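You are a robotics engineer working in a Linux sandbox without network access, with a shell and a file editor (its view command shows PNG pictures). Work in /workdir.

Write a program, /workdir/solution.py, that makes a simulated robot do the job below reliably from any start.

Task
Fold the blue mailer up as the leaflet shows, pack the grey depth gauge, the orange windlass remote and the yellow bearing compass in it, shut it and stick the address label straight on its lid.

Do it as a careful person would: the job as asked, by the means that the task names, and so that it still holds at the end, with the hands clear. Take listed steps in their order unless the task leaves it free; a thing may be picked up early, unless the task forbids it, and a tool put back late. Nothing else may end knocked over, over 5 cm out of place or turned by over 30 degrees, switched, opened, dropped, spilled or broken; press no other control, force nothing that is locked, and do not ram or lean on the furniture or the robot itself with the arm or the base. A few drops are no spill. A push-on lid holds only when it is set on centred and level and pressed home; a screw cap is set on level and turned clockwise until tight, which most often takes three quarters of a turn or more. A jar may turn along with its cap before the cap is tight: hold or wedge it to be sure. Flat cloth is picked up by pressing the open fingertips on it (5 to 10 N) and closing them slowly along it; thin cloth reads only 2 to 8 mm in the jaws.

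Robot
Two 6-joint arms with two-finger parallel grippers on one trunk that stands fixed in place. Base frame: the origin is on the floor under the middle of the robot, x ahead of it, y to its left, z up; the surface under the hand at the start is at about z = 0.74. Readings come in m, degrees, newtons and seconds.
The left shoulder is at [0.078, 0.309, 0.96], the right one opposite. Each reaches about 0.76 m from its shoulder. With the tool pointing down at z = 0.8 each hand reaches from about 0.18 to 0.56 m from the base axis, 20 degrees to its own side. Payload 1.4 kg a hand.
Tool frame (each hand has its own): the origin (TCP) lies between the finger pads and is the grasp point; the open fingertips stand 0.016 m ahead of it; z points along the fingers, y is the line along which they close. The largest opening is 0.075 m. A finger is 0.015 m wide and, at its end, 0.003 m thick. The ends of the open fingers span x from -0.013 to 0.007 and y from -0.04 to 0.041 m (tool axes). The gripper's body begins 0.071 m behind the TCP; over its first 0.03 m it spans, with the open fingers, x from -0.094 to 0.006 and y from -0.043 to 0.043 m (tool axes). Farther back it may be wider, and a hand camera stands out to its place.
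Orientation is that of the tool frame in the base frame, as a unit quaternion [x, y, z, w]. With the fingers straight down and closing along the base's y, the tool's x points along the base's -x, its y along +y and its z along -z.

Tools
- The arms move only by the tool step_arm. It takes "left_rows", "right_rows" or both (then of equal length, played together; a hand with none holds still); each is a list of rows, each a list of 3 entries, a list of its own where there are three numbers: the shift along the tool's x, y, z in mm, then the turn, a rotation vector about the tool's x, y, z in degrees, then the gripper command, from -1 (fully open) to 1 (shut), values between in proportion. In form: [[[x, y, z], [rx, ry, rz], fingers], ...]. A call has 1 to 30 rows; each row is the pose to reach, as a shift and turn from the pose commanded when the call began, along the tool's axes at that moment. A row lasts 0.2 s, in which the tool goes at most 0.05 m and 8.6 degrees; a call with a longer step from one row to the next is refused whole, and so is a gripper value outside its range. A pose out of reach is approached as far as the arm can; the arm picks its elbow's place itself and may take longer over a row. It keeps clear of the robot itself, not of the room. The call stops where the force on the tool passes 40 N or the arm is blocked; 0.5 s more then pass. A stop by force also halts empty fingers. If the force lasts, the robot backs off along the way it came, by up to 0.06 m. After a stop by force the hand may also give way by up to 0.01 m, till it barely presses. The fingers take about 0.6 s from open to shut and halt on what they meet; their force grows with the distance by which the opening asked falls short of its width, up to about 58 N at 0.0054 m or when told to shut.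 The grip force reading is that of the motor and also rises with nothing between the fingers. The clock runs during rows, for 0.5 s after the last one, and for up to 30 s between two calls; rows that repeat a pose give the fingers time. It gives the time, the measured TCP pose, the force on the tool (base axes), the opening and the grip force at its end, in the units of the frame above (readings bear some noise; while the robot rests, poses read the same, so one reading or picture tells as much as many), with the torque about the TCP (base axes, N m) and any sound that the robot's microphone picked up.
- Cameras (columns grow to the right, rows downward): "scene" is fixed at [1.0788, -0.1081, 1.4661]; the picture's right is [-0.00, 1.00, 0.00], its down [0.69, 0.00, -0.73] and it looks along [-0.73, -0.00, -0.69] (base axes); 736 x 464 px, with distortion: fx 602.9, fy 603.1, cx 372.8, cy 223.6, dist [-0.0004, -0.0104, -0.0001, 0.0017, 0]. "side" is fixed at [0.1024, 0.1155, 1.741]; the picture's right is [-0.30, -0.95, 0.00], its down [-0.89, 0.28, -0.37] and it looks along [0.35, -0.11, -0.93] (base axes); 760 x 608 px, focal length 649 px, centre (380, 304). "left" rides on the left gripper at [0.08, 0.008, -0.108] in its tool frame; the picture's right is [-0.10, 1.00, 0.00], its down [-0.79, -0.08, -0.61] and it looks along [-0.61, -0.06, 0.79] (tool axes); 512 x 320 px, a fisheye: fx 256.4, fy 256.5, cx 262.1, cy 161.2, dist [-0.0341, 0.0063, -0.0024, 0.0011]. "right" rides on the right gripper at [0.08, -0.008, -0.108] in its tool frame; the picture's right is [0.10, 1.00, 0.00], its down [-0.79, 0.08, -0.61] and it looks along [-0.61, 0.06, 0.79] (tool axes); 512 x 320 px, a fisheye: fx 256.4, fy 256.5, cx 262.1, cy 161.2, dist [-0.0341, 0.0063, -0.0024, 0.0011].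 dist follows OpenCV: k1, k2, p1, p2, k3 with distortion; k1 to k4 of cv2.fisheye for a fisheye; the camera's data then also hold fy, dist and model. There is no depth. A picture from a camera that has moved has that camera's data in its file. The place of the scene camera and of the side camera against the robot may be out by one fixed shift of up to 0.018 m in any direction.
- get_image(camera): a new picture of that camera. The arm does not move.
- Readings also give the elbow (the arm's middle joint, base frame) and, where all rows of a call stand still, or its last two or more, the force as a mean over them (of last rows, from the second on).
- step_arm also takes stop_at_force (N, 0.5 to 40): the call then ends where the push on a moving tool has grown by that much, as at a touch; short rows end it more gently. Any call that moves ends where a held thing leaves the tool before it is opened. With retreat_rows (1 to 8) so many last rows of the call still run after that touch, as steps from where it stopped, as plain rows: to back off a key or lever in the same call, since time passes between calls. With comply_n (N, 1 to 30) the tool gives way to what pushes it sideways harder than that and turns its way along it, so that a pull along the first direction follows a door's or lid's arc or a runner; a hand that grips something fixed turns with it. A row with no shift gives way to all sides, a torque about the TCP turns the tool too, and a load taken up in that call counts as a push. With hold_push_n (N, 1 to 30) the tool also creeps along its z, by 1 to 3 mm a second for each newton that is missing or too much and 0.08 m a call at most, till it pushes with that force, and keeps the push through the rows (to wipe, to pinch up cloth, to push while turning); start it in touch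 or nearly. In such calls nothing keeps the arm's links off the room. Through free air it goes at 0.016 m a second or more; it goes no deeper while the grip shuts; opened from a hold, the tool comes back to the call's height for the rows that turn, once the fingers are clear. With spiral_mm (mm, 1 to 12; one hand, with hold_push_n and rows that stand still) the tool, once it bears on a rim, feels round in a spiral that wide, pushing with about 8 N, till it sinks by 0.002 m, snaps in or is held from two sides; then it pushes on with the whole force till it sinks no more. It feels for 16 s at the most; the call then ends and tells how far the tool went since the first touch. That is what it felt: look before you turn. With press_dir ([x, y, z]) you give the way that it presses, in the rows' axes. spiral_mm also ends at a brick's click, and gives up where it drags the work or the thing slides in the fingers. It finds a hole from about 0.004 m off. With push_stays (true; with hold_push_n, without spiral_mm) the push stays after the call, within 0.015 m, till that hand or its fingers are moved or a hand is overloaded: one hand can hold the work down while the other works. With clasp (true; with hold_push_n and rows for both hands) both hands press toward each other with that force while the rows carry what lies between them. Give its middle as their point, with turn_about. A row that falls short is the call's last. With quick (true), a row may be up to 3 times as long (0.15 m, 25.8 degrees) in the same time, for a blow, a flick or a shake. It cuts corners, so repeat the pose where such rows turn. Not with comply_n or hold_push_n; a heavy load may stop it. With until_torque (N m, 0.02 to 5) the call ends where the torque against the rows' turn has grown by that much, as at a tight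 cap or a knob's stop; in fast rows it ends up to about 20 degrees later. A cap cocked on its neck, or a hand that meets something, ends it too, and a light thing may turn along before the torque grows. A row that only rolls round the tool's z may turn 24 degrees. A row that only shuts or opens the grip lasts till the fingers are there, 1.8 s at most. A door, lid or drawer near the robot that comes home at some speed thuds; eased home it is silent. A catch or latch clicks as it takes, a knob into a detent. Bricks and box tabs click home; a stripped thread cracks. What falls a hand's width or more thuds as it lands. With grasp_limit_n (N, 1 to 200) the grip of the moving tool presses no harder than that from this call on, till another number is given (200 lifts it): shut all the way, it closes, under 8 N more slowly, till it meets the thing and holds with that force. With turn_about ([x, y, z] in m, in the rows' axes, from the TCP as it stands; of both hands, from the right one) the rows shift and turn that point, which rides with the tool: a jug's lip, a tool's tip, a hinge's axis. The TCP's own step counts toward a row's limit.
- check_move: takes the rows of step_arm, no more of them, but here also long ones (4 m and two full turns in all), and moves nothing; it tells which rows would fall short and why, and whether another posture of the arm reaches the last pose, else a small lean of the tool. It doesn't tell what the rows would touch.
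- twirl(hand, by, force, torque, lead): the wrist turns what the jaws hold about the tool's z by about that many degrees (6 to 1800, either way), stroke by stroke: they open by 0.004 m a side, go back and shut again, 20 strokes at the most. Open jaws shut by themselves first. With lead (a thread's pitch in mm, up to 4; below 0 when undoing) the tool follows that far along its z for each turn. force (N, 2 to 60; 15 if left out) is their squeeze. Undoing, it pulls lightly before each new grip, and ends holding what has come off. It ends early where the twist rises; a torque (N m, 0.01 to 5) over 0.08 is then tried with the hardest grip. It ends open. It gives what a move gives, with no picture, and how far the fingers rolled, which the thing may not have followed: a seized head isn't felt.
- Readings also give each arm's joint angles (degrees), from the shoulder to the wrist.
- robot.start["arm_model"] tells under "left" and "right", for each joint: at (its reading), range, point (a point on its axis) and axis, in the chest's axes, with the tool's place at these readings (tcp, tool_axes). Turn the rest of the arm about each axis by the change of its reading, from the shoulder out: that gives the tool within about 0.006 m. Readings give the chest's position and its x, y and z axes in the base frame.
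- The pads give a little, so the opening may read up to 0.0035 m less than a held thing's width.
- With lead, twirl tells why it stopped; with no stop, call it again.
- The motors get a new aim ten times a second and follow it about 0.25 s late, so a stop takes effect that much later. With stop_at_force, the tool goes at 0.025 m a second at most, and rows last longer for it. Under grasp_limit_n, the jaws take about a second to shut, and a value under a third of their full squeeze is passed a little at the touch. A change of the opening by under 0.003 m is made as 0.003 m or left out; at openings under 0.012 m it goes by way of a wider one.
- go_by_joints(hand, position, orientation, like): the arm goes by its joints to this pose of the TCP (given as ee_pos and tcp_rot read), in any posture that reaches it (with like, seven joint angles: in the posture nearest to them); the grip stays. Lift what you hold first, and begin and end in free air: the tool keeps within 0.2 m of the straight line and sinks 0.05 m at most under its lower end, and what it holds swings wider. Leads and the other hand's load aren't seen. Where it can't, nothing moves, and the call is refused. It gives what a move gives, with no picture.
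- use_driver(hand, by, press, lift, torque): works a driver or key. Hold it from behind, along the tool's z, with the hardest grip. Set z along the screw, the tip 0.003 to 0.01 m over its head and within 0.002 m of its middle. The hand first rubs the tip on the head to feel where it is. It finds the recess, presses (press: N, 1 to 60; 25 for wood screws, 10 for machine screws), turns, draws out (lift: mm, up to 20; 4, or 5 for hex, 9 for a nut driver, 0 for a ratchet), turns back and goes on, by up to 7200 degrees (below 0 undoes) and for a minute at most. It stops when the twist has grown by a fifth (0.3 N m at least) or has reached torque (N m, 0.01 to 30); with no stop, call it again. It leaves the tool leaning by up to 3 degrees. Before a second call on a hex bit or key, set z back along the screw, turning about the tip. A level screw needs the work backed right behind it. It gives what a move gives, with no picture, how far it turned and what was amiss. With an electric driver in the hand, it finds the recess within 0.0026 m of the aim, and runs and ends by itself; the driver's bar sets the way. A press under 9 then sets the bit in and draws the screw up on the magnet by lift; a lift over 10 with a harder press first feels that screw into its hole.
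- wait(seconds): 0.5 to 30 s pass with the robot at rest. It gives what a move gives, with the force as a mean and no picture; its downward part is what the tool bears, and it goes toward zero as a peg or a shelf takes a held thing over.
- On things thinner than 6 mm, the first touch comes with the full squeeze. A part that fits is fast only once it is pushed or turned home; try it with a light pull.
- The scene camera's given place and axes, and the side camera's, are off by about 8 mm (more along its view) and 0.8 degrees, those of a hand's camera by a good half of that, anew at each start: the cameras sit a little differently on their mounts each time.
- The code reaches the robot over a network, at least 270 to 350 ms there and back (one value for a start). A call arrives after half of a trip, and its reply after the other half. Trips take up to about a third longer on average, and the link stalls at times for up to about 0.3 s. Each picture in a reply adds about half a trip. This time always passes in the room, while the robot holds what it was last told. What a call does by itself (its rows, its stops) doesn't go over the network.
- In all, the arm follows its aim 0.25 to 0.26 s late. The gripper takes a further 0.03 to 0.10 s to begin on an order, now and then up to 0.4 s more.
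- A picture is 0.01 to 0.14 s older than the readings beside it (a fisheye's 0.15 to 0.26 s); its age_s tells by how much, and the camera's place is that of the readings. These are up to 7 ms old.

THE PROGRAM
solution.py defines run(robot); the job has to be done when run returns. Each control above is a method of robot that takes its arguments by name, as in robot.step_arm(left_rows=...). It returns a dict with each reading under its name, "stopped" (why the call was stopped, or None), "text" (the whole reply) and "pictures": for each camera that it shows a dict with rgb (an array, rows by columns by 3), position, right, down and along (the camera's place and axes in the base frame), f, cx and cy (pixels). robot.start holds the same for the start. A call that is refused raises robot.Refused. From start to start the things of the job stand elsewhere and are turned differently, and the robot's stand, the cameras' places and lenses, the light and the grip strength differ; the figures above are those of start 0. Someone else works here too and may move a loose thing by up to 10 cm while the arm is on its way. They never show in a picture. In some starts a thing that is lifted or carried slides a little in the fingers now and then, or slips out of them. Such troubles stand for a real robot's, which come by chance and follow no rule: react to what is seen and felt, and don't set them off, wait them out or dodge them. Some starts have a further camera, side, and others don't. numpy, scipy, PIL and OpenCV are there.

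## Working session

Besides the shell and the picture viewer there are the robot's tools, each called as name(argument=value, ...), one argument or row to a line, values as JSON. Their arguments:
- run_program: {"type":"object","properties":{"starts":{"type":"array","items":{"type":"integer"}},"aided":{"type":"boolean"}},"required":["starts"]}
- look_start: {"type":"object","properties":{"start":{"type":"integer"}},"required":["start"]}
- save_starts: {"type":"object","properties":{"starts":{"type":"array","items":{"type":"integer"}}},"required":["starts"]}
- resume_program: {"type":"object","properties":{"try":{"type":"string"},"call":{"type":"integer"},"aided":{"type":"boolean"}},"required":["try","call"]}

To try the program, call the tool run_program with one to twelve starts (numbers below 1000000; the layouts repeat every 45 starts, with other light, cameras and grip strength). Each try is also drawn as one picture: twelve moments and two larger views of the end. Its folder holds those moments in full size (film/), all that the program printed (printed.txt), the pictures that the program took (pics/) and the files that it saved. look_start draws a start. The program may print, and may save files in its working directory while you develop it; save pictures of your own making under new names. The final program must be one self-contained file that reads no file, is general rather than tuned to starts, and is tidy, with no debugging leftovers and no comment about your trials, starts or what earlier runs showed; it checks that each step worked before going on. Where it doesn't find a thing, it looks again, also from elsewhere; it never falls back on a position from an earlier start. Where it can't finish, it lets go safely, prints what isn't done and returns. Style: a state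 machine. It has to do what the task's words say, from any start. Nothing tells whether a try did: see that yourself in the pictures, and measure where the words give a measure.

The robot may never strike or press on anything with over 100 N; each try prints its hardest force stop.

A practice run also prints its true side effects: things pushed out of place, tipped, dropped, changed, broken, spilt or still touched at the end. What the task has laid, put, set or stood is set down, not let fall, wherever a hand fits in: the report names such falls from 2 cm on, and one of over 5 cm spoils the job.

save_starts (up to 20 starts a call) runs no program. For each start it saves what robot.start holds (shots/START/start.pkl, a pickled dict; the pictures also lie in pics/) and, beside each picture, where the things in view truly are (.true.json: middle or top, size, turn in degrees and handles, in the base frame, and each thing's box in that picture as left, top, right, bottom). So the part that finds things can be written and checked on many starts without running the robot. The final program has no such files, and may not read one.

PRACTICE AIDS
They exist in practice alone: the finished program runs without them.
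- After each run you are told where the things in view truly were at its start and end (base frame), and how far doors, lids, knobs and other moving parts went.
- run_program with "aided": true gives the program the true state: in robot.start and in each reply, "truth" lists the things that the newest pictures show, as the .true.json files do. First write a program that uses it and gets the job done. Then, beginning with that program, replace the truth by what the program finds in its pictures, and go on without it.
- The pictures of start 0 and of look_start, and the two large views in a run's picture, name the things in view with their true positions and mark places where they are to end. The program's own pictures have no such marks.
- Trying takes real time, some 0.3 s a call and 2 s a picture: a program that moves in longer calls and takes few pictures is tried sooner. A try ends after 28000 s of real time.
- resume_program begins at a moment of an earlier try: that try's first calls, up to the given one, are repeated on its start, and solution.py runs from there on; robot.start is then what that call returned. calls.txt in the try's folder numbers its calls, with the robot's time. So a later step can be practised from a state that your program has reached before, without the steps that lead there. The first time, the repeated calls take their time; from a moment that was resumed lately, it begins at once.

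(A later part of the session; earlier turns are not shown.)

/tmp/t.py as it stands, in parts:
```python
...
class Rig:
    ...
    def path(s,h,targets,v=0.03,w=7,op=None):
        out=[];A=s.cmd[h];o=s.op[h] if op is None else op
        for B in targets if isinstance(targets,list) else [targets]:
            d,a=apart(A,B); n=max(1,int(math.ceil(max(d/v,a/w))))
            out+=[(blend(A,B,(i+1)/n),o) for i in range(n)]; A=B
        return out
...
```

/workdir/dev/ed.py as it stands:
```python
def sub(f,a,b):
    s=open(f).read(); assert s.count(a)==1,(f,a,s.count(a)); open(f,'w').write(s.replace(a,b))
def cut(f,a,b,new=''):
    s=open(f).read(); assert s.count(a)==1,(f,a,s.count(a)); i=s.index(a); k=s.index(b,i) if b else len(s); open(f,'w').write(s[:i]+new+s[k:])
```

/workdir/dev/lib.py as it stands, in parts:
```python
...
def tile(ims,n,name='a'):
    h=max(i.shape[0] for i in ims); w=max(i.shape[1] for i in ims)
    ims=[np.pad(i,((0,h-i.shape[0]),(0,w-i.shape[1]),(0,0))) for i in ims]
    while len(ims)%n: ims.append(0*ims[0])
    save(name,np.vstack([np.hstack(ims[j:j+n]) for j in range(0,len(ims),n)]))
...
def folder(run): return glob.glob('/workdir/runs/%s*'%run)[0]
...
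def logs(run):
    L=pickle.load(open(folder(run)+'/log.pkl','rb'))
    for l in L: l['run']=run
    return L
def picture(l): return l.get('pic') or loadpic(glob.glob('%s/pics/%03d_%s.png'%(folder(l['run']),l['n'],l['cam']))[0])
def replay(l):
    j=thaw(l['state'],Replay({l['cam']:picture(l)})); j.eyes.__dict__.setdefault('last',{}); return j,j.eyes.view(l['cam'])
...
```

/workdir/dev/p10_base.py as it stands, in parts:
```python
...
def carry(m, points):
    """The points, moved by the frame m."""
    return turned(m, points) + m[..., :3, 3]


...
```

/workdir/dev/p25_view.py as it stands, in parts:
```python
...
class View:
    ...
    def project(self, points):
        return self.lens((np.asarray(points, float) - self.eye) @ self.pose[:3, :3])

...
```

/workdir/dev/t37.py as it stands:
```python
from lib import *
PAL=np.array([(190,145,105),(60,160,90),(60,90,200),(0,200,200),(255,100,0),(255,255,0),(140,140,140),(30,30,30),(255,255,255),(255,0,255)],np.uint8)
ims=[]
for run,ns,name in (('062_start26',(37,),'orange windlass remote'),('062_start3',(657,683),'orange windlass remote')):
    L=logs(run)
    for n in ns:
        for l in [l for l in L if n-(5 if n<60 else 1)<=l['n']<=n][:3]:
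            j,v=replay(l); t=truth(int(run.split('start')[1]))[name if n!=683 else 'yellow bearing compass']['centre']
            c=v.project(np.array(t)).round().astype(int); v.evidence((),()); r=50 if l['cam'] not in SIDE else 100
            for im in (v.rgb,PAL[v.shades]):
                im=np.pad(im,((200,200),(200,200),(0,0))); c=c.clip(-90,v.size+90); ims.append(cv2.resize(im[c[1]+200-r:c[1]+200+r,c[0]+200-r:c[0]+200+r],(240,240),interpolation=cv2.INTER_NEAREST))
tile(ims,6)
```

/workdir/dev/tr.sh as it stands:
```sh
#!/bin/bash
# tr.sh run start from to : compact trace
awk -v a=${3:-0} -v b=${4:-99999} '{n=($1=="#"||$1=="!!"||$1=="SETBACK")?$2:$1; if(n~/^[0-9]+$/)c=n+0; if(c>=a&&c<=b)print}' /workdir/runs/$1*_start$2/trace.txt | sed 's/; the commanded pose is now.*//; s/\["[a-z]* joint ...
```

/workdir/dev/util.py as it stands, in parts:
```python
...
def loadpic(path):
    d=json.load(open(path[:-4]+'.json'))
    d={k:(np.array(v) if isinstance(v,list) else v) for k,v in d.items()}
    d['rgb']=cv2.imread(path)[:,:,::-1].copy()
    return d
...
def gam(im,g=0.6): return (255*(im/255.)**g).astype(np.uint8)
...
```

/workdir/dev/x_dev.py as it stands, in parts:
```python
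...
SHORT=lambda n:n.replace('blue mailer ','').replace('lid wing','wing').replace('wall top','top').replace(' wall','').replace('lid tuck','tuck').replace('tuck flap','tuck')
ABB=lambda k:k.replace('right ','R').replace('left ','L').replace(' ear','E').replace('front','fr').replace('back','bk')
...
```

```bash
cd /workdir/dev; W=200 ./tr.sh 062 3 | cut -c1-190
```

```text
# 0 survey t0 cpu0 | 
 SETBACK 31 the blank has moved survey/calibrate
# 31 survey t56 cpu6 | 
 SETBACK 62 the blank has moved survey/calibrate
# 62 survey t108 cpu9 | 
# 93 find the things t160 cpu15 | 
 99 look lrss q0.85 (0.362 -0.063 27) | 
 99 sight board True 0.69 (0.471 0.272 -5) -
 99 sight label True 0.77 (0.465 -0.362 -17) [0.463, -0.362, 0.815] yaw -107 tilt 0
 99 sight gauge True 0.58 (0.555 0.265 83) [0.557, 0.264, 0.758] yaw -98 tilt 0
 99 sight remote True 0.52 (0.466 0.273 91) [0.467, 0.272, 0.758] yaw -91 tilt 0
 99 sight compass True 0.71 (0.381 0.280 0) [0.382, 0.28, 0.758] yaw -95 tilt 0
# 99 crease the flaps t173 cpu16 | 
 choose 0.9 l [0.012, 0.075, 10.575, 31.0] 1s
 choose 0.9 l [0.012, 0.122, 10.602, 31.0] 1s
 104 look ls q0.87 (0.362 -0.063 27) | 
 111 held Linner=28.2 l op 63.8 lag 1.3 F [-0. 1. 17.]
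 114 look ls q0.82 (0.361 -0.063 27) Linner=11? | 
 116 look lsl q0.85 (0.361 -0.061 27) Linner=12 | 
# 116 crease the flaps t220 cpu19 | Linner=11
 choose 0.6 r [0.012, -0.359, -2.516, 43.139] [2.9 2. 2. 0.6 1.3 0.6] 1s
 choose 0.6 r [0.012, -0.457, -2.24, 43.126] [2.9 2. 2. 0.6 1.3 0.6] 1s
 122 look rs q0.84 (0.362 -0.062 27) | 
 129 held Rinner=43.2 r op 64.8 lag 3.3 F [ 0. -1. 18.]
 132 look rs q0.87 (0.362 -0.061 27) Rinner=21? | 
 134 look rsr q0.86 (0.361 -0.062 27) Rinner=20 | 
# 134 crease the flaps t271 cpu23 | Linner=11 Rinner=21
 choose 0.9 l [0.078, 0.746, -23.464, 31.014] 1s
 choose 0.9 r [0.081, -0.381, -6.352, 39.098] 1s
 choose 0.9 l [0.085, 0.112, -23.456, 31.0] 1s
 139 look ls q0.82 (0.362 -0.061 27) | 
 146 held LbkE=30.4 l op 52.6 lag 2.7 F [-1. 1. 18.]
 149 look ls q0.85 (0.363 -0.063 27) LbkE=11 | 
# 149 crease the flaps t310 cpu25 | Linner=11 LbkE=11 Rinner=21
 choose 0.7 l [0.085, 0.016, -0.256, 22.153, -0.32, -17.32, 29.0, 4.072] [4.6 2. 2. 1.9 0.7 2. 0.7] help 1.9 [-0.0, -0.08, 96.25, -10.11] 4s
 154 look rs q0.86 (0.363 -0.064 27) | 
 163 look ls q0.83 (0.363 -0.064 27) | 
 177 held LbkE=148.5 l op 0.0 lag 0.8 F [0. 0. 1.] r op 40.3 lag 3.8 F [-1. 2. 18.]
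 181 look ls q0.82 (0.364 -0.063 27) LbkE=90 | 
# 181 crease the flaps t370 cpu31 | Linner=11 Rinner=21
 choose 0.9 r [0.075, -1.0, -5.339, 39.014] 1s
 choose 0.9 r [0.075, -0.14, -5.223, 39.026] 1s
 188 look rs q0.86 (0.363 -0.063 27) | 
 196 look rs q0.89 (0.361 -0.061 27) RbkE=6 | 
# 196 crease the flaps t403 cpu32 | Linner=11 LbkE=88 RbkE=6 Rinner=21
 choose 0.9 r [0.075, -0.292, -5.322, 39.026] 1s
 choose 0.9 r [0.075, -0.841, -5.036, 38.962] 1s
 199 look rs q0.83 (0.361 -0.061 27) | 
 208 held RbkE=45.0 r op 53.3 lag 3.0 F [-1. -1. 18.]
 211 look rs q0.86 (0.359 -0.060 27) RbkE=22 | 
# 211 crease the flaps t435 cpu34 | Linner=11 LbkE=88 RbkE=23 Rinner=21
 choose 1.4 r [0.097, 0.019, -9.656, -31.442, -11.466, -5.881, -33.502, -34.375] help 1.6 [0.16, 0.07, -122.46, -24.87] 2s
 217 look ls q0.82 (0.360 -0.061 27) | 
 229 look rs q0.80 (0.361 -0.060 27) | 
 248 held RbkE=147.2 l op 40.1 lag 3.9 F [ 1. -0. 15.] r op 0.0 lag 2.7 F [ 0. -0. -1.]
 252 look rs q0.85 (0.359 -0.059 27) RbkE=88 | 
# 252 crease the flaps t502 cpu37 | Linner=11 LbkE=88 RbkE=88 Rinner=21
# 252 lift the back t502 cpu37 | Linner=11 LbkE=88 RbkE=88 Rinner=21
 choose 0.9 r [0.101, 0.042, -4.837, 0.924] help 1.9 [-0.02, 0.05, -103.97, -27.36] 4s
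 257 look ls q0.82 (0.358 -0.061 27) | 
 264 look rs q0.88 (0.360 -0.060 27) | 
 267 grasp r 2.2
 270 held bk=47.9 l op 39.8 lag 5.1 F [ 1. 1. 15.] r op 1.9 lag 6.5 F [ 2. -0. 3.]
 274 look rs q0.81 (0.359 -0.061 27) bk=23 | 
# 274 lift the back t549 cpu42 | Linner=11 bk=22 LbkE=88 RbkE=88 Rinner=21
 choose 1.2 r [0.101, 0.041, 19.174, 0.21] help 1.9 [-0.02, 0.04, -87.26, -29.45] 2s
 279 look ls q0.74 (0.358 -0.061 27) | 
 287 look rs q0.84 (0.359 -0.060 27) | 
 293 grasp r 2.2
 296 held bk=76.9 l op 40.1 lag 3.8 F [ 1. 0. 14.] r op 2.2 lag 3.3 F [ 1. -1. 3.]
 300 look rs q0.80 (0.363 -0.059 28) bk=39 | 
# 300 lift the back t596 cpu45 | Linner=11 bk=37 LbkE=88 RbkE=88 Rinner=21
# 300 fold the front t596 cpu45 | Linner=11 bk=37 LbkE=88 RbkE=88 Rinner=21
 choose 0.8 r [0.054, -0.891, 11.119, 31.0] 1s
 305 look rs q0.79 (0.361 -0.059 28) | 
 313 look rs q0.79 (0.361 -0.061 28) fr=1 | 
# 313 fold the front t626 cpu46 | Linner=11 bk=36 LbkE=88 RbkE=88 Rinner=21
 choose 0.8 r [0.05, -0.922, 10.935, 31.0] 1s
 317 look rs q0.77 (0.360 -0.060 28) | 
 326 held fr=30.4 r op 62.6 lag 1.7 F [-1. -1. 18.]
 329 look rs q0.82 (0.360 -0.061 28) fr=13 | 
# 329 fold the front t662 cpu47 | fr=12 Linner=11 bk=36 LbkE=88 RbkE=88 Rinner=21
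 choose 0.8 r [-0.067, 0.016, 81.887, 19.926, -28.002, 52.257, -30.843, -20.754] help 1.2 [0.05, 0.04, 0.51, -6.02] 2s
 334 look ls q0.80 (0.361 -0.061 28) | 
 344 look rs q0.76 (0.361 -0.059 28) | 
 !! 350 row 1 (right hand): the force on the tool passed its limit at 42 N
 SETBACK 350 row 1 (right hand): the force on the tool passed its limit at 42 N
 359 look ls q0.82 (0.370 -0.055 30) fr=13 LfrE=-1? RfrE=-0 | 
 361 look rs q0.81 (0.369 -0.056 30) fr=13 LfrE=1? RfrE=-1 | 
 362 look rsr q0.83 (0.369 -0.056 30) fr=11 LfrE=2 RfrE=0 | 
# 362 fold the front t719 cpu55 | fr=13 Linner=11 bk=36 LbkE=88 RbkE=88 Rinner=21
 choose 0.8 r [-0.075, 0.017, 86.28, 22.784, -10.315, 86.313, 18.841, 0.001] help 1.7 [0.03, 0.15, -101.71, -40.0] 2s
 366 look ls q0.70 (0.371 -0.055 30) | 
 374 look rs q0.74 (0.370 -0.053 30) | 
 390 held fr=25.4 LfrE=1.3 RfrE=0.0 l op 39.8 lag 10.7 F [-0. 4. 24.] r op 0.0 lag 14.2 F [ 0. -9. 0.]
 394 look rs q0.76 (0.427 -0.015 53) fr=12 LfrE=1? RfrE=0? | RfrE -14/-0 LfrE -14/1
 396 look rsr q0.74 (0.427 -0.015 53) fr=12 LfrE=-0 RfrE=-2? | RfrE -14/-0
 397 look rsrl q0.72 (0.427 -0.016 53) fr=12 LfrE=-0 RfrE=-0? | RfrE -14/-0
 399 look rsrlr q0.73 (0.427 -0.016 53) fr=13 LfrE=-0 RfrE=-2? | RfrE -14/-0
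 401 look rsrlrl q0.74 (0.426 -0.016 53) fr=13 LfrE=1 RfrE=-1? | RfrE -14/-0
# 401 fold the front t808 cpu71 | fr=13 Linner=11 bk=34 LbkE=88 RbkE=87 Rinner=21
 choose 0.9 r [0.009, 0.016, -87.929, -25.119, -10.699, -71.493, -28.582, -7.646] help 1.5 [0.03, 0.05, -39.29, -1.88] 2s
 408 look ls q0.71 (0.428 -0.015 53) | RfrE -14/-0
 419 look rs q0.76 (0.427 -0.015 53) | RfrE -14/-0
 438 held fr=143.8 LfrE=-20.6 RfrE=-20.6 l op 39.8 lag 5.3 F [ 1. -0. 22.] r op 0.0 lag 9.1 F [-2. -3. 7.]
 442 look rs q0.79 (0.433 -0.008 54) fr=87 LfrE=-12 RfrE=-10? | RfrE -14/-9 LfrE -12/-9
 444 look rsr q0.79 (0.434 -0.008 54) fr=87 LfrE=-11 RfrE=-9 | 
# 444 fold the front t888 cpu77 | fr=86 RfrE=-9 LfrE=-9 Linner=11 bk=35 LbkE=88 RbkE=87 Rinner=21
# 444 fold the ears t888 cpu77 | fr=86 RfrE=-9 LfrE=-9 Linner=11 bk=35 LbkE=88 RbkE=87 Rinner=21
 choose 1.0 r [-0.106, 0.033, -97.806, 0.849] help 1.4 [0.0, 0.07, -140.01, -32.24] 2s
 448 look ls q0.74 (0.431 -0.010 54) | 
 456 look rs q0.76 (0.431 -0.010 54) | 
 462 grasp r 2.4
 465 held RfrE=146.8 l op 40.1 lag 3.9 F [ 1. 0. 17.] r op 2.4 lag 3.2 F [-0. -0. -2.]
 469 look rs q0.75 (0.433 -0.009 54) RfrE=85? | RfrE 85/88
 471 look rsr q0.75 (0.433 -0.008 54) RfrE=83? | RfrE 85/88
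 473 look rsrl q0.76 (0.432 -0.009 54) RfrE=88? | RfrE 85/88
# 473 fold the ears t953 cpu84 | fr=85 RfrE=88 LfrE=-9 Linner=11 bk=35 LbkE=88 RbkE=87 Rinner=21
 choose -0.2 r [-0.107, 0.035, 105.45, -0.287] [1.7 2. 2. 1.9 2. 0.9 1.3 1.8] help -0.2 [0.05, -0.03, 10.97, 6.51] 6s
 station 0.9 (0.388 -0.062 -15) l 2s
 choose 1.8 r [0.1, 0.039, 0.593, 0.18] 1s
 480 look rs q0.78 (0.433 -0.009 54) | RfrE 85/88
 485 grasp r 2.4
 490 look rs q0.77 (0.389 -0.062 -15) | 
 slide True (0.388 -0.062 -15) -> (0.389 -0.062 -15)
 choose 1.0 l [-0.104, 0.036, 76.745, -0.946] help 1.9 [-0.01, -0.15, 84.43, -40.0] 2s
 495 look rs q0.76 (0.388 -0.060 -15) | 
 506 look ls q0.76 (0.389 -0.060 -15) | 
 509 grasp l 2.4
 512 held LfrE=147.0 l op 2.4 lag 5.2 F [ 1. -1. -1.] r op 40.3 lag 3.9 F [-1. -1. 18.]
 516 look ls q0.72 (0.389 -0.060 -15) LfrE=86? | LfrE 85/88
 518 look lsl q0.69 (0.390 -0.061 -15) LfrE=86 | 
# 518 fold the ears t1051 cpu97 | fr=85 RfrE=87 LfrE=88 Linner=11 bk=35 LbkE=88 RbkE=86 Rinner=21
# 518 lock the first wall t1051 cpu97 | fr=85 RfrE=87 LfrE=88 Linner=11 bk=35 LbkE=88 RbkE=86 Rinner=21
 choose 0.8 r [0.109, 0.02, 35.492, 0.68] help 1.7 [-0.03, 0.14, 94.12, 14.58] 3s
 522 look ls q0.76 (0.389 -0.061 -15) | 
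 533 look rs q0.75 (0.390 -0.061 -15) | 
 539 grasp r 1.9
 544 look ls q0.81 (0.388 -0.061 -15) | bk 91/35 RbkE 87/94
 548 look ls q0.75 (0.389 -0.063 -15) | RbkE 87/94
 558 held Louter=87.5 Ltop=13.7 Linner=40.8 l op 74.9 lag 6.3 F [-0. 2. 2.] r op 1.9 lag 1.8 F [ 1. -1. 8.]
 !! 561 row 3 (left hand): the held thing left the tool
 !! 562 row 7 (left hand): the held thing left the tool
 !! 570 None 'heard: click, click', 'stops so far: 1, the hardest at 42 N']
 575 look lrs q0.77 (0.398 -0.066 -21) | fr 89/85
# 575 lock the first wall t1151 cpu104 | fr=85 RfrE=87 Linner=99 bk=92 Ltop=80 RbkE=88 Rinner=21
# 575 lock the second wall t1151 cpu104 | fr=85 RfrE=87 Linner=99 bk=92 Ltop=80 RbkE=88 Rinner=21
 choose 0.8 r [-0.006, 0.019, -1.071, 37.297, 6.109, -24.264, -0.033] help 1.1 [-0.04, 0.02, -16.1, -0.97] 4s
 584 look ls q0.72 (0.398 -0.068 -21) | 
 587 grasp l 9.1
 591 look rs q0.74 (0.396 -0.066 -21) | 
 601 held Router=88.6 Rtop=9.5 Rinner=46.4 l op 9.1 lag 3.5 F [ 1. 0. 10.] r op 74.9 lag 4.0 F [-1. 0. 2.]
 !! 603 row 8 (right hand): the held thing left the tool
 !! 605 row 4 (right hand): the held thing left the tool
 !! 615 None 'heard: click, click', 'stops so far: 1, the hardest at 42 N']
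 !! 616 row 3 (right hand): the held thing left the tool
 621 look lrs q0.77 (0.402 -0.071 -20) | 
# 621 lock the second wall t1237 cpu109 | fr=88 Linner=101 Ltop=79 Rtop=83 Rinner=97
# 621 fetch an item t1237 cpu109 | fr=88 Linner=101 Ltop=79 Rtop=83 Rinner=97
 626 sight gauge True 0.96 (0.556 0.267 81) [0.557, 0.264, 0.758] yaw -98 tilt 0
 choose 0.9 l [0.005, -29.406, 0.557, -0.181, 0.01] 0s
 choose 0.9 l [-0.012, -28.166, 0.291, 2.228, -0.022, 12.0, -161.548] 1s
 632 sight gauge True 0.73 (0.557 0.267 82) [0.557, 0.264, 0.758] yaw -98 tilt 0
 635 grasp l 51.8
# 636 lay the item t1270 cpu111 | fr=88 Linner=101 Ltop=79 Rtop=83 Rinner=97
 642 look ls q0.77 (0.403 -0.071 -21) | 
 649 sight gauge True 0.99 (0.429 -0.030 -23) [0.428, -0.03, 0.752] yaw 156 tilt 0
# 649 fetch an item t1291 cpu112 | Linner=101 Ltop=79 Rtop=83 Rinner=97
 651 sight remote True 0.62 (0.467 0.274 89) [0.467, 0.272, 0.758] yaw -91 tilt 0
 choose 0.9 l [0.005, -28.407, 0.217, -0.012, -0.008] 0s
 choose 0.9 l [-0.02, -24.716, 0.856, -0.575, -0.016, -0.684, -105.269] 1s
 657 sight remote True 0.42 (0.465 0.276 89) [0.467, 0.272, 0.758] yaw -91 tilt 0
 662 grasp l 41.5
# 663 lay the item t1316 cpu113 | Linner=101 Ltop=79 Rtop=83 Rinner=97
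 670 look ls q0.76 (0.401 -0.071 -21) | 
 677 sight remote True 0.65 (0.404 -0.075 -22) [0.4, -0.074, 0.752] yaw 159 tilt 0
# 677 fetch an item t1339 cpu114 | Linner=101 Ltop=79 Rtop=83 Rinner=97
 679 sight compass True 0.76 (0.382 0.281 0) [0.382, 0.28, 0.758] yaw -95 tilt 0
 choose 0.9 l [0.0, -30.668, 0.226, -17.281, 0.002] 0s
 choose 0.8 l [0.0, -42.172, 0.947, -23.764, 0.013, -8.71, -19.368] 1s
 683 sight compass True 0.48 (0.379 0.280 0) [0.382, 0.28, 0.758] yaw -95 tilt 0
 686 grasp l 55.0
# 687 lay the item t1356 cpu116 | Linner=101 Ltop=79 Rtop=83 Rinner=97
 694 look ls q0.74 (0.400 -0.071 -20) | 
 700 sight compass True 0.71 (0.392 -0.131 -38) [0.391, -0.13, 0.752] yaw -111 tilt 0
# 700 fetch an item t1378 cpu117 | Linner=101 Ltop=79 Rtop=83 Rinner=97
# 700 fold the lid flaps t1378 cpu117 | Linner=101 Ltop=79 Rtop=83 Rinner=97
 choose 0.8 r [0.205, 0.042, 32.895, 0.526] help 0.8 [0.05, 0.02, -46.0, -0.9] 4s
 704 look ls q0.79 (0.399 -0.072 -20) | 
 709 grasp l 2.9
 713 look rs q0.79 (0.399 -0.068 -20) | 
 717 grasp r 2.2
 720 held Rwing=109.9 l op 2.9 lag 5.9 F [ 0. -1. 9.] r op 1.9 lag 2.3 F [ 0. -1. 0.]
 724 look rs q0.87 (0.400 -0.067 -20) Rwing=66? | 
 726 look rsr q0.83 (0.401 -0.067 -20) Rwing=63 | 
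# 726 fold the lid flaps t1435 cpu124 | Linner=101 Ltop=79 Rtop=82 Rinner=97 Rwing=64
 choose 0.9 r [0.193, 0.04, 38.786, 9.873, -0.958] help 0.9 [-0.04, 0.02, -15.09, -0.47] 2s
 732 look ls q0.73 (0.400 -0.069 -20) | 
 736 grasp l 8.9
 740 look rs q0.81 (0.400 -0.068 -20) | 
 746 held Rwing=153.3 l op 8.9 lag 3.0 F [-1. 1. 10.] r op 20.4 lag 1.8 F [-2. -2. -0.]
 750 look rs q0.81 (0.401 -0.068 -20) Rwing=91? | 
 752 look rsr q0.81 (0.401 -0.069 -20) Rwing=91 | 
# 752 fold the lid flaps t1496 cpu128 | Linner=102 Ltop=77 Rtop=82 Rinner=97
 choose -0.5 l [0.15, 0.027, -39.01, -0.141] [-0.5 2. 2. 1.9 2. 0.9 -0.5 1.1] 1s
 station 1.6 (0.370 -0.000 -0) l 1s
 choose 1.1 l [-0.04, 0.022, -16.115, -0.402] 2s
 757 look ls q0.75 (0.402 -0.068 -20) | 
 760 grasp l 9.1
 767 look ls q0.80 (0.369 0.002 -0) | 
 slide True (0.370 -0.000 -0) -> (0.369 0.002 -0)
 choose 0.9 l [0.191, 0.042, -37.398, -0.103] help 0.9 [-0.06, 0.02, -32.46, 0.91] 4s
 773 look rs q0.83 (0.367 0.003 -1) | 
 777 grasp r 2.9
 782 look ls q0.80 (0.365 -0.002 -1) | 
 786 grasp l 2.2
 789 held Lwing=110.5 l op 2.2 lag 6.1 F [ 1. 2. -1.] r op 2.9 lag 3.7 F [-0. -2. 14.]
 793 look ls q0.83 (0.363 0.000 -0) Lwing=66? | 
 795 look lsl q0.80 (0.364 0.001 -0) Lwing=66? | 
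 797 look lslr q0.79 (0.364 0.001 -0) Lwing=66 | 
# 797 fold the lid flaps t1591 cpu141 | Linner=104 Ltop=76 Rtop=82 Lwing=65 Rinner=97
 choose 1.6 l [0.187, 0.04, -35.091, 3.371, 0.156] help 1.9 [-0.05, 0.03, -0.01, 0.31] 3s
 801 look rs q0.79 (0.365 0.003 -0) | 
 807 grasp r 2.4
 812 look ls q0.83 (0.364 0.003 -0) | 
 817 held Lwing=153.1 l op 20.2 lag 1.9 F [-1. 2. -1.] r op 2.4 lag 3.7 F [-0. -1. 10.]
 821 look ls q0.77 (0.364 0.002 -1) Lwing=90? | 
 823 look lsl q0.82 (0.364 0.002 -1) Lwing=93 | Lwing 93/90
# 823 fold the lid flaps t1650 cpu147 | Linner=104 Ltop=76 Rtop=82 Rinner=97
 choose 0.9 r [-0.01, 0.042, -33.822, 0.127] help 0.9 [0.05, 0.02, -46.0, -0.33] 31s
 830 look ls q0.78 (0.363 0.002 -1) | Lwing 93/90
 833 grasp l 2.9
 838 look rs q0.80 (0.362 0.003 -0) | tuck 3/-0
 844 grasp r 2.2
 847 held tuck=78.4 l op 2.9 lag 3.8 F [ 0. 2. 11.] r op 1.9 lag 2.9 F [-1. -0. 1.]
 851 look rs q0.81 (0.361 0.001 -1) tuck=47 | 
# 851 fold the lid flaps t1739 cpu179 | Linner=104 Ltop=76 Rtop=82 Rinner=97 tuck=45
# 851 shut the lid t1739 cpu179 | Linner=104 Ltop=76 Rtop=82 Rinner=97 tuck=45
 choose 1.0 l [0.001, 11.764, 31.999, -10.828, -1.0] help 1.0 [-0.01, -71.14, 8.05, 16.27] 3s
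 857 look ls q0.83 (0.362 0.002 -0) | 
 867 look lrs q0.78 (0.362 0.002 -0) | tuck 58/62
 899 held lid=86.3 tuck=52.7 r op 0.0 lag 11.3 F [ 2. -6. 21.]
 903 look ls q0.67 (0.357 0.016 2) lid=73 | lid 73/76 tuck 90/54
# 903 shut the lid t1826 cpu183 | Linner=104 Ltop=76 Rtop=82 Rinner=97 lid=76 tuck=54
 choose 0.9 l [-0.001, -0.018, 25.059, -0.588, -1.0] help 1.2 [-0.01, -72.55, 7.73, 17.73] 2s
 909 look ls q0.47 (0.357 0.014 2) | lid 64/54 tuck 90/54
 920 look lrs q0.65 (0.374 0.014 2) | Lwing 92/90 lid 52/44 tuck 95/60
 946 held lid=69.1 tuck=42.3 r op 0.0 lag 5.2 F [ 5. -6. 22.]
 950 look ls q0.40 (0.374 0.015 2) lid=90? | Lwing 92/90 lid 90/54 tuck 90/50
 SETBACK 952 the mailer is not where it was shut_lid/verify/measure/look/look
 959 look rs q0.79 (0.407 0.034 -15) lid=43 | Lwing 92/90 tuck 90/54
 961 look ls q0.84 (0.406 0.032 -15) lid=43 | Lwing 92/90 tuck 90/54
# 961 shut the lid t1920 cpu189 | Linner=104 Ltop=75 Rtop=82 Rinner=97 lid=44 tuck=54
 choose 0.9 l [0.001, -0.546, 51.559, -1.87, -0.604] help 1.6 [-0.01, -56.43, 2.09, 26.7] 2s
 967 look ls q0.69 (0.383 -0.043 8) | Lwing 92/90 tuck 90/55
 SETBACK 967 the mailer has moved shut_lid/arrive
```

```bash
cd /workdir/dev; python3 - <<'E'
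from ed import *
sub('lib.py',"    for l in L: l['run']=run\n","    F=sorted((f for f in glob.glob(folder(run)+'/pics/*.png') if not os.path.basename(f).startswith('000')),key=lambda f:int(os.path.basename(f).split('_')[0]))\n    G=[l for l in L if 'cam' in l]\n    if len(F)!=len(G): print('pics',len(F),'log',len(G))\n    for l,f in zip(G[::-1],F[::-1]): l['run']=run; l['file']=f\n")
sub('lib.py',"""loadpic(glob.glob('%s/pics/%03d_%s.png'%(folder(l['run']),l['n'],l['cam']))[0])""","loadpic(l['file'])")
E
export OMP_NUM_THREADS=1 OPENBLAS_NUM_THREADS=1; python3 t37.py; for s in 14 19 26; do W=170 ./tr.sh 062 $s | grep -v choose | grep -v ' look ' | cut -c1-150; done
```

```text
# 0 survey t0 cpu0 | 
# 32 find the things t55 cpu6 | 
 38 sight board True 0.62 (0.533 0.272 -4) -
 38 sight label True 0.66 (0.522 -0.337 37) [0.533, -0.335, 0.815] yaw -53 tilt 0
 38 sight gauge True 0.61 (0.617 0.267 83) [0.628, 0.269, 0.758] yaw -97 tilt 0
 38 sight remote False 0.36 [0.538, 0.275, 0.758] yaw -90 tilt 0
 SETBACK 38 the orange windlass remote is not to be seen find_things
# 45 find the things t76 cpu8 | 
 51 sight board True 0.73 (0.533 0.271 -4) -
 51 sight label True 0.61 (0.522 -0.338 37) [0.533, -0.335, 0.815] yaw -53 tilt 0
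 51 sight gauge True 0.78 (0.617 0.267 83) [0.628, 0.269, 0.758] yaw -97 tilt 0
 51 sight remote True 0.42 (0.528 0.271 93) [0.538, 0.275, 0.758] yaw -90 tilt 0
 51 sight compass True 0.56 (0.443 0.277 0) [0.454, 0.281, 0.758] yaw -94 tilt 0
# 51 crease the flaps t86 cpu9 | 
 67 held Linner=37.8 l op 60.8 lag 2.0 F [ 0. 1. 18.]
# 72 crease the flaps t135 cpu12 | Linner=17
 83 held Rinner=36.4 r op 60.4 lag 1.6 F [-1. -1. 18.]
# 86 crease the flaps t173 cpu13 | Rinner=14 Linner=17
 100 held LbkE=31.2 l op 52.8 lag 3.0 F [-2. 1. 17.]
# 103 crease the flaps t214 cpu16 | Rinner=14 Linner=17 LbkE=12
 135 held LbkE=146.4 l op 0.0 lag 2.0 F [-0. 0. -0.] r op 39.9 lag 2.7 F [ 0. 0. 16.]
# 139 crease the flaps t282 cpu22 | Rinner=14 Linner=17 LbkE=88
# 154 crease the flaps t313 cpu23 | Rinner=14 RbkE=4 Linner=17 LbkE=87
 165 held RbkE=45.7 r op 42.9 lag 4.9 F [-0. -0. 18.]
# 168 crease the flaps t345 cpu25 | Rinner=14 RbkE=22 Linner=17 LbkE=87
 203 held RbkE=150.1 l op 39.9 lag 2.5 F [-1. -1. 14.] r op 0.0 lag 2.1 F [ 1. -1. 1.]
# 207 crease the flaps t409 cpu28 | Rinner=14 Linner=17 LbkE=87
# 207 lift the back t409 cpu28 | Rinner=14 Linner=17 LbkE=87
 225 grasp r 1.9
 228 held bk=55.3 l op 39.9 lag 7.1 F [-2. 0. 16.] r op 1.9 lag 3.3 F [3. 1. 1.]
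# 232 lift the back t457 cpu32 | Rinner=14 bk=26 Linner=17 LbkE=87
 249 grasp r 1.9
 252 held bk=76.3 l op 39.9 lag 6.6 F [-1. -0. 15.] r op 1.9 lag 2.5 F [-0. 0. 6.]
# 256 lift the back t502 cpu35 | Rinner=14 bk=37 Linner=17 LbkE=87
# 256 fold the front t502 cpu35 | Rinner=14 bk=37 Linner=17 LbkE=87
# 272 fold the front t533 cpu36 | Rinner=14 bk=36 Linner=17 LbkE=87
# 289 fold the front t560 cpu37 | fr=4 Rinner=14 bk=36 Linner=17 LbkE=87
 301 held fr=35.5 r op 63.8 lag 1.8 F [-1. -0. 18.]
# 304 fold the front t589 cpu38 | fr=15 Rinner=14 bk=36 Linner=17 LbkE=87
 340 held fr=30.7 LfrE=-0.2 RfrE=0.0 l op 39.9 lag 7.8 F [ 1. 2. 21.] r op 0.0 lag 26.2 F [-2. -9. 2.]
# 346 fold the front t664 cpu45 | fr=24 Rinner=17 bk=34 Linner=17 LbkE=88
 !! 375 row 1 (right hand): the force on the tool passed its limit at 40 N
 SETBACK 375 row 1 (right hand): the force on the tool passed its limit at 40 N
# 389 fold the front t738 cpu56 | fr=37 Rinner=17 bk=35 Linner=17 LbkE=87
 423 held fr=71.9 LfrE=0.1 RfrE=-0.0 l op 39.9 lag 6.2 F [ 1. -0. 19.] r op 0.0 lag 23.8 F [-2. -3. -2.]
# 429 fold the front t820 cpu64 | fr=41 Rinner=17 bk=34 Linner=17 LbkE=87
 460 held fr=151.4 LfrE=-45.9 RfrE=-45.9 l op 39.9 lag 5.3 F [-1. 2. 20.] r op 0.0 lag 6.7 F [-5. -5. 10.]
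# 468 fold the front t899 cpu74 | RfrE=-24 Rinner=17 LfrE=-24 bk=34 Linner=17 LbkE=87
# 468 fold the ears t899 cpu74 | RfrE=-24 Rinner=17 LfrE=-24 bk=34 Linner=17 LbkE=87
 station 0.9 (0.373 -0.095 8) r 2s
 479 grasp r 2.3
 slide True (0.373 -0.095 8) -> (0.378 -0.093 7)
 503 grasp r 2.3
 507 held RfrE=146.5 l op 39.9 lag 6.8 F [ 1. -0. 14.] r op 2.3 lag 1.7 F [ 1. -0. -1.]
# 513 fold the ears t1000 cpu85 | RfrE=87 Rinner=17 LfrE=-24 RbkE=88 bk=35 Linner=17 LbkE=87
 station 0.9 (0.389 -0.051 -26) l 2s
 520 grasp r 2.3
 slide True (0.389 -0.051 -26) -> (0.394 -0.055 -27)
 545 grasp l 2.3
 549 held LfrE=147.2 l op 2.3 lag 1.5 F [ 1. 0. -1.] r op 40.3 lag 2.8 F [ 0. 1. 17.]
# 555 fold the ears t1092 cpu99 | RfrE=87 Rinner=17 LfrE=88 RbkE=88 bk=34 Linner=17 LbkE=87
# 555 lock the first wall t1092 cpu99 | RfrE=87 Rinner=17 LfrE=88 RbkE=88 bk=34 Linner=17 LbkE=87
 575 grasp r 1.9
 593 held Louter=85.6 Ltop=12.3 Linner=42.7 l op 74.9 lag 8.3 F [-0. 2. 1.] r op 1.9 lag 3.1 F [1. 1. 8.]
 SETBACK 612 the tabs of the left wall did not click lock_first_wall/roll_in
# 634 lock the first wall t1271 cpu133 | fr=88 RfrE=84 Rinner=17 LfrE=88 RbkE=95 bk=43 Louter=50 Ltop=32 Linner=75 LbkE=88
 SETBACK 650 the mailer is not where it was lock_first_wall/begin/arrive/look/look
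 SETBACK 657 the mailer is not where it was recover/look/look
# 0 survey t0 cpu0 | 
 SETBACK 31 the blank has moved survey/calibrate
# 31 survey t50 cpu6 | 
 SETBACK 62 the blank has moved survey/calibrate
# 62 survey t102 cpu11 | 
 !! 78 None ["left hand out of reach, approached as far as the arm can: row 5 (row 5: the arm would meet the robot's body; short by 0.005 m and 5.0 de
 SETBACK 78 the arm fell short of a pose survey/calibrate/play
# 82 survey t138 cpu14 | 
 SETBACK 113 the blank has moved survey/calibrate
# 0 survey t0 cpu0 | 
# 31 find the things t57 cpu7 | 
 37 sight board True 0.55 (0.533 0.278 -6) -
 37 sight label True 0.63 (0.514 -0.309 -17) [0.518, -0.309, 0.815] yaw -107 tilt 0
 37 sight gauge True 0.49 (0.619 0.271 79) [0.621, 0.272, 0.758] yaw -98 tilt 0
 37 sight remote False 0.34 [0.531, 0.28, 0.758] yaw -91 tilt 0
 SETBACK 37 the orange windlass remote is not to be seen find_things
# 44 find the things t80 cpu8 | 
 50 sight board True 0.70 (0.533 0.277 -5) -
 50 sight label True 0.61 (0.513 -0.310 -17) [0.518, -0.309, 0.815] yaw -107 tilt 0
 50 sight gauge True 0.78 (0.618 0.269 82) [0.621, 0.272, 0.758] yaw -98 tilt 0
 50 sight remote True 0.54 (0.528 0.278 88) [0.531, 0.28, 0.758] yaw -91 tilt 0
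 50 sight compass True 0.67 (0.448 0.286 0) [0.447, 0.287, 0.758] yaw -95 tilt 0
# 50 crease the flaps t90 cpu9 | 
 61 held Rinner=38.4 r op 61.2 lag 1.1 F [-0. -2. 16.]
# 64 crease the flaps t132 cpu12 | Rinner=18
 75 held RbkE=38.5 r op 50.9 lag 1.7 F [-0. -1. 16.]
# 78 crease the flaps t173 cpu15 | Rinner=18 RbkE=17
 106 held RbkE=148.0 l op 40.3 lag 4.1 F [ 0. 0. 15.] r op 0.0 lag 1.3 F [-1. -1. 0.]
# 110 crease the flaps t234 cpu19 | Rinner=18 RbkE=88
 125 held LbkE=37.0 l op 53.2 lag 3.9 F [-1. 1. 17.]
# 128 crease the flaps t282 cpu22 | Rinner=18 RbkE=88 LbkE=14
 154 held LbkE=147.6 l op 0.0 lag 1.3 F [-0. 0. 0.] r op 39.9 lag 3.2 F [ 0. -1. 14.]
# 158 crease the flaps t340 cpu25 | Rinner=18 RbkE=88 LbkE=88
# 172 crease the flaps t371 cpu27 | Rinner=18 RbkE=88 LbkE=87
 185 held Linner=33.1 l op 64.2 lag 2.7 F [-1. 1. 16.]
# 190 crease the flaps t411 cpu29 | Rinner=18 RbkE=88 Linner=14 LbkE=87
# 190 lift the back t411 cpu29 | Rinner=18 RbkE=88 Linner=14 LbkE=87
 207 grasp r 0.0
 SETBACK 207 the fingers hold nothing lift_back/crank_over/grasp/grasp
# 218 lift the back t457 cpu32 | Rinner=18 RbkE=88 Linner=14 LbkE=87
 239 grasp r 1.9
 242 held bk=56.3 l op 40.3 lag 3.4 F [ 0. 1. 16.] r op 1.9 lag 1.1 F [ 2. -0. 2.]
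# 246 lift the back t507 cpu36 | Rinner=18 RbkE=88 bk=26 Linner=14 LbkE=87
 266 grasp r 0.0
 SETBACK 266 the fingers hold nothing lift_back/crank_over/grasp/grasp
# 277 lift the back t556 cpu38 | Rinner=18 RbkE=88 bk=20 Linner=14 LbkE=87
 295 grasp r 2.3
 298 held bk=77.1 l op 40.3 lag 5.6 F [-0. 0. 15.] r op 2.3 lag 1.8 F [1. 0. 4.]
# 302 lift the back t606 cpu41 | Rinner=18 RbkE=88 bk=38 Linner=14 LbkE=87
# 302 fold the front t606 cpu41 | Rinner=18 RbkE=88 bk=38 Linner=14 LbkE=87
# 320 fold the front t642 cpu42 | fr=4 Rinner=18 RbkE=88 bk=37 Linner=14 LbkE=87
# 334 fold the front t665 cpu43 | fr=4 Rinner=18 RbkE=88 bk=36 Linner=14 LbkE=87
# 351 fold the front t690 cpu44 | fr=6 Rinner=18 RbkE=88 bk=36 Linner=14 LbkE=87
 362 held fr=41.1 r op 63.5 lag 1.8 F [-2. 0. 16.]
# 365 fold the front t722 cpu46 | fr=20 Rinner=18 RbkE=88 bk=36 Linner=14 LbkE=87
 393 held fr=145.9 LfrE=-22.4 RfrE=-22.4 l op 40.3 lag 4.3 F [-0. -0. 20.] r op 0.0 lag 3.6 F [-6. 2. 8.]
# 399 fold the front t793 cpu52 | RfrE=-10 fr=87 Rinner=18 RbkE=88 bk=36 LfrE=-10 Linner=14 LbkE=87
# 399 fold the ears t793 cpu52 | RfrE=-10 fr=87 Rinner=18 RbkE=88 bk=36 LfrE=-10 Linner=14 LbkE=87
 station 1.2 (0.385 -0.063 5) r 2s
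 406 grasp r 2.3
 slide True (0.385 -0.063 5) -> (0.386 -0.061 5)
 430 grasp r 2.3
 433 held RfrE=147.0 l op 40.3 lag 2.2 F [ 1. 0. 17.] r op 2.3 lag 1.9 F [ 0. -0. -0.]
# 439 fold the ears t887 cpu67 | RfrE=88 fr=87 Rinner=18 RbkE=88 bk=36 LfrE=-10 Linner=14 LbkE=87
 station 0.9 (0.386 -0.046 -12) l 2s
 452 grasp r 2.3
 slide True (0.386 -0.046 -12) -> (0.385 -0.044 -12)
 475 grasp l 2.3
 478 held LfrE=146.8 l op 2.3 lag 2.4 F [ 1. -1. -1.] r op 40.3 lag 3.7 F [ 0. -0. 14.]
# 486 fold the ears t990 cpu82 | RfrE=88 fr=87 Rinner=18 RbkE=88 bk=36 LfrE=87 Linner=14 LbkE=87
# 486 lock the first wall t990 cpu82 | RfrE=88 fr=87 Rinner=18 RbkE=88 bk=36 LfrE=87 Linner=14 LbkE=87
 504 grasp r 2.3
 520 held Louter=86.1 Ltop=13.5 Linner=41.6 l op 74.9 lag 5.0 F [1. 1. 1.] r op 2.3 lag 0.8 F [-0. 0. 7.]
 !! 539 row 4 (left hand): the held thing left the tool
 SETBACK 540 the tabs of the left wall did not click lock_first_wall/roll_in
 SETBACK 548 the mailer is not where it was recover/look/look
```

View /workdir/v/a.png

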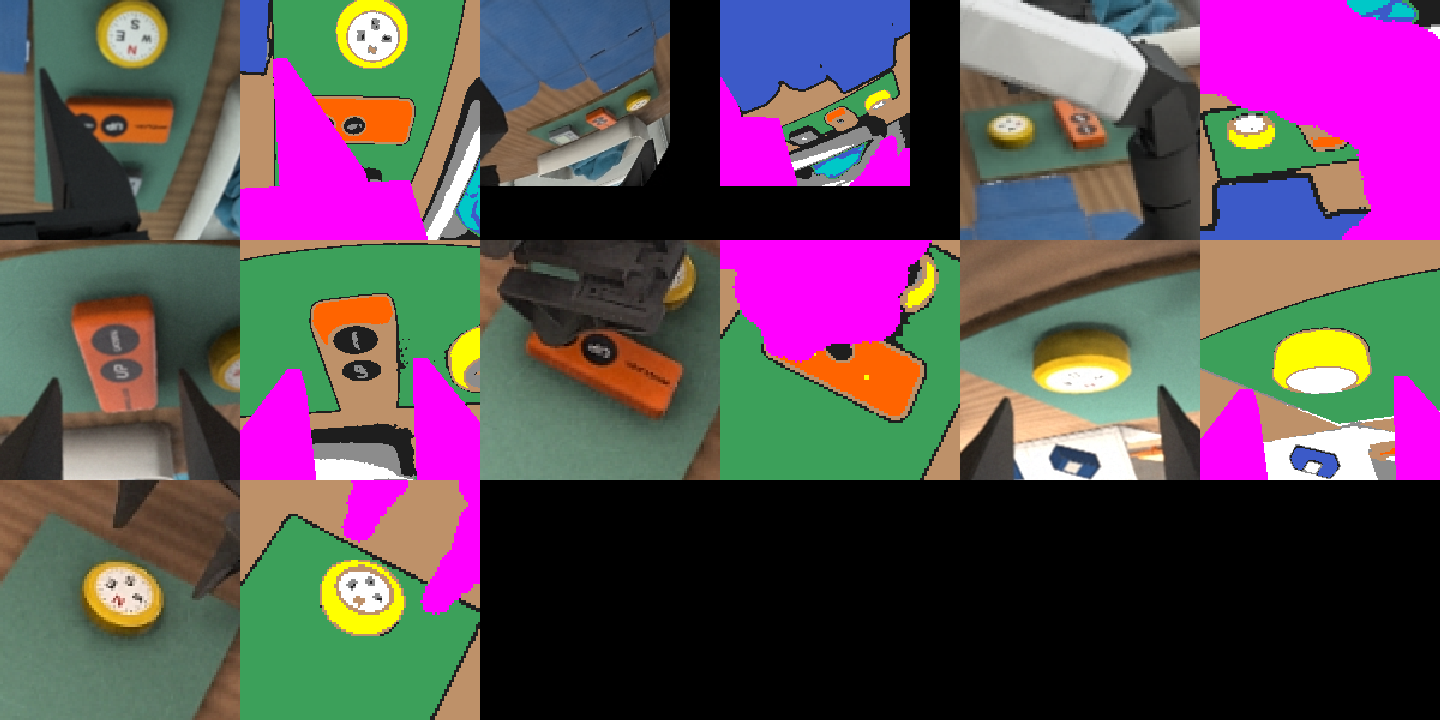

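```bash
cd /workdir/dev; export OMP_NUM_THREADS=1 OPENBLAS_NUM_THREADS=1; cat > t38.py <<'E'
from lib import *
ims=[]
for run,a,b in (('062_start14',576,620),('062_start26',505,548),('062_start3',540,570)):
    for l in logs(run):
        if a<=l['n']<=b:
            T={SHORT(t['name']):t['now'] for t in l['truth'] if 'now' in t}
            print(run,l['n'],l['cam'],{ABB(k):round(v,1) for k,v in T.items() if k.split()[0] in('left','front','back') and 'wing' not in k})
            if l['cam']=='scene':
                j,v=replay(l); c=v.project(carry(j.mailer.place,(0,0.07,0.05))).round().astype(int)
                ims.append(cv2.resize(gam(v.rgb)[c[1]-75:c[1]+75,c[0]-90:c[0]+90],None,fx=2,fy=2,interpolation=cv2.INTER_CUBIC))
tile(ims,4)
E
python3 t38.py; W=200 ./tr.sh 062 14 555 660; W=200 ./tr.sh 062 26 486 660
```

```text
062_start14 579 left {'LfrE': 87.7, 'Louter': -0.0, 'LbkE': 87.1, 'Ltop': 1.0, 'Linner': 17.4}
062_start14 580 scene {'LfrE': 87.7, 'Louter': -0.0, 'LbkE': 87.1, 'Ltop': 1.0, 'Linner': 17.4}
062_start14 582 left {'Linner': 17.4, 'Ltop': 1.0, 'bk': 92.2}
062_start14 583 scene {'Linner': 17.4, 'Ltop': 1.0, 'bk': 92.2}
062_start14 593 scene {'Ltop': 12.3, 'Linner': 42.7, 'Louter': 85.6, 'LfrE': 89.2, 'LbkE': 89.4}
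062_start14 620 left {'Linner': 75.1, 'LfrE': 87.7, 'Ltop': 31.6, 'Louter': 50.2, 'fr': 87.7, 'LbkE': 87.5, 'bk': 43.2}
062_start26 508 left {'LfrE': 87.4, 'Louter': -0.0, 'Ltop': 0.5, 'Linner': 14.3, 'LbkE': 87.1}
062_start26 509 scene {'LfrE': 87.4, 'Louter': -0.0, 'Ltop': 0.5, 'Linner': 14.3, 'LbkE': 87.1}
062_start26 511 left {'Linner': 14.3, 'Ltop': 0.5, 'bk': 92.2}
062_start26 512 scene {'Linner': 14.3, 'Ltop': 0.5, 'bk': 92.2}
062_start26 520 scene {'Ltop': 13.5, 'Linner': 41.6, 'Louter': 86.1, 'LbkE': 89.5, 'LfrE': 89.1}
062_start26 547 left {'Linner': 71.6, 'Ltop': 35.8, 'LfrE': 87.5, 'LbkE': 87.6, 'Louter': 48.9, 'fr': 86.5, 'bk': 44.1}
062_start26 548 scene {'Linner': 71.6, 'Ltop': 35.8, 'LfrE': 87.5, 'LbkE': 87.6, 'Louter': 48.9, 'fr': 86.5, 'bk': 44.1}
062_start3 543 left {'LfrE': 87.5, 'Louter': -0.0, 'Ltop': 0.9, 'LbkE': 88.2, 'Linner': 11.4}
062_start3 544 scene {'LfrE': 87.5, 'Louter': -0.0, 'Ltop': 0.9, 'LbkE': 88.2, 'Linner': 11.4}
062_start3 547 left {'Linner': 11.4, 'Ltop': 0.9, 'bk': 91.9}
062_start3 548 scene {'Linner': 11.4, 'Ltop': 0.9, 'bk': 91.9}
062_start3 558 scene {'Ltop': 13.7, 'Linner': 40.8, 'Louter': 87.5, 'LbkE': 89.5, 'LfrE': 89.2}
 555 look lsl q0.75 (0.395 -0.053 -27) LfrE=86 | 
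# 555 fold the ears t1092 cpu99 | RfrE=87 Rinner=17 LfrE=88 RbkE=88 bk=34 Linner=17 LbkE=87
# 555 lock the first wall t1092 cpu99 | RfrE=87 Rinner=17 LfrE=88 RbkE=88 bk=34 Linner=17 LbkE=87
 choose 0.8 r [0.108, 0.024, 39.497, 0.902] help 1.7 [-0.02, 0.13, 91.08, 12.9] 3s
 562 look ls q0.74 (0.395 -0.051 -27) | 
 571 look rs q0.75 (0.394 -0.053 -27) | 
 575 grasp r 1.9
 580 look ls q0.74 (0.394 -0.052 -27) | RbkE 89/95 bk 92/34
 583 look ls q0.72 (0.394 -0.053 -27) | RbkE 89/95
 593 held Louter=85.6 Ltop=12.3 Linner=42.7 l op 74.9 lag 8.3 F [-0. 2. 1.] r op 1.9 lag 3.1 F [1. 1. 8.]
 SETBACK 612 the tabs of the left wall did not click lock_first_wall/roll_in
 621 look ls q0.36 (0.405 -0.058 -34) Louter=49 Ltop=36? Linner=72? | RfrE 88/84 RbkE 89/95 bk 91/43 Linner 102/75
 623 look ls q0.36 (0.405 -0.060 -34) Louter=48 Ltop=25? Linner=83? | RfrE 88/84 RbkE 89/95 bk 91/43 Linner 102/75
 626 look lsl q0.39 (0.405 -0.059 -34) Louter=49 Ltop=16? Linner=92? | RfrE 88/84 RbkE 89/95 bk 91/43 Linner 102/75
 629 look lslr q0.48 (0.404 -0.060 -34) Louter=49 Ltop=15? Linner=92? | RfrE 87/84 RbkE 89/95 bk 91/43 Linner 102/75
 631 look lslrl q0.48 (0.404 -0.060 -34) Louter=50 Ltop=6? Linner=101? | RfrE 87/84 RbkE 89/95 bk 91/43 Linner 102/75
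 634 look lslrlr q0.48 (0.405 -0.059 -34) Louter=49 Ltop=43? Linner=63? | RfrE 86/84 RbkE 89/95 bk 92/43 Linner 102/75
# 634 lock the first wall t1271 cpu133 | fr=88 RfrE=84 Rinner=17 LfrE=88 RbkE=95 bk=43 Louter=50 Ltop=32 Linner=75 LbkE=88
 choose 0.8 l [0.109, 0.023, -39.033, -0.671] help 1.5 [-0.03, -0.15, 102.56, -33.83] 5s
 641 look rs q0.36 (0.405 -0.057 -34) | RfrE 86/84 bk 91/43 Linner 102/75
 SETBACK 650 the mailer is not where it was lock_first_wall/begin/arrive/look/look
 SETBACK 657 the mailer is not where it was recover/look/look
 486 look lslr q0.68 (0.384 -0.044 -12) LfrE=87 | 
# 486 fold the ears t990 cpu82 | RfrE=88 fr=87 Rinner=18 RbkE=88 bk=36 LfrE=87 Linner=14 LbkE=87
# 486 lock the first wall t990 cpu82 | RfrE=88 fr=87 Rinner=18 RbkE=88 bk=36 LfrE=87 Linner=14 LbkE=87
 choose 0.8 r [0.109, 0.021, 37.96, 0.696] help 1.6 [-0.03, 0.15, 76.6, 10.73] 3s
 491 look ls q0.78 (0.385 -0.044 -12) | 
 500 look rs q0.81 (0.385 -0.045 -12) | 
 504 grasp r 2.3
 509 look ls q0.76 (0.386 -0.045 -12) | RbkE 89/96 bk 92/36
 512 look ls q0.71 (0.386 -0.044 -12) | RbkE 89/96
 520 held Louter=86.1 Ltop=13.5 Linner=41.6 l op 74.9 lag 5.0 F [1. 1. 1.] r op 2.3 lag 0.8 F [-0. 0. 7.]
 !! 539 row 4 (left hand): the held thing left the tool
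 SETBACK 540 the tabs of the left wall did not click lock_first_wall/roll_in
 SETBACK 548 the mailer is not where it was recover/look/look
```

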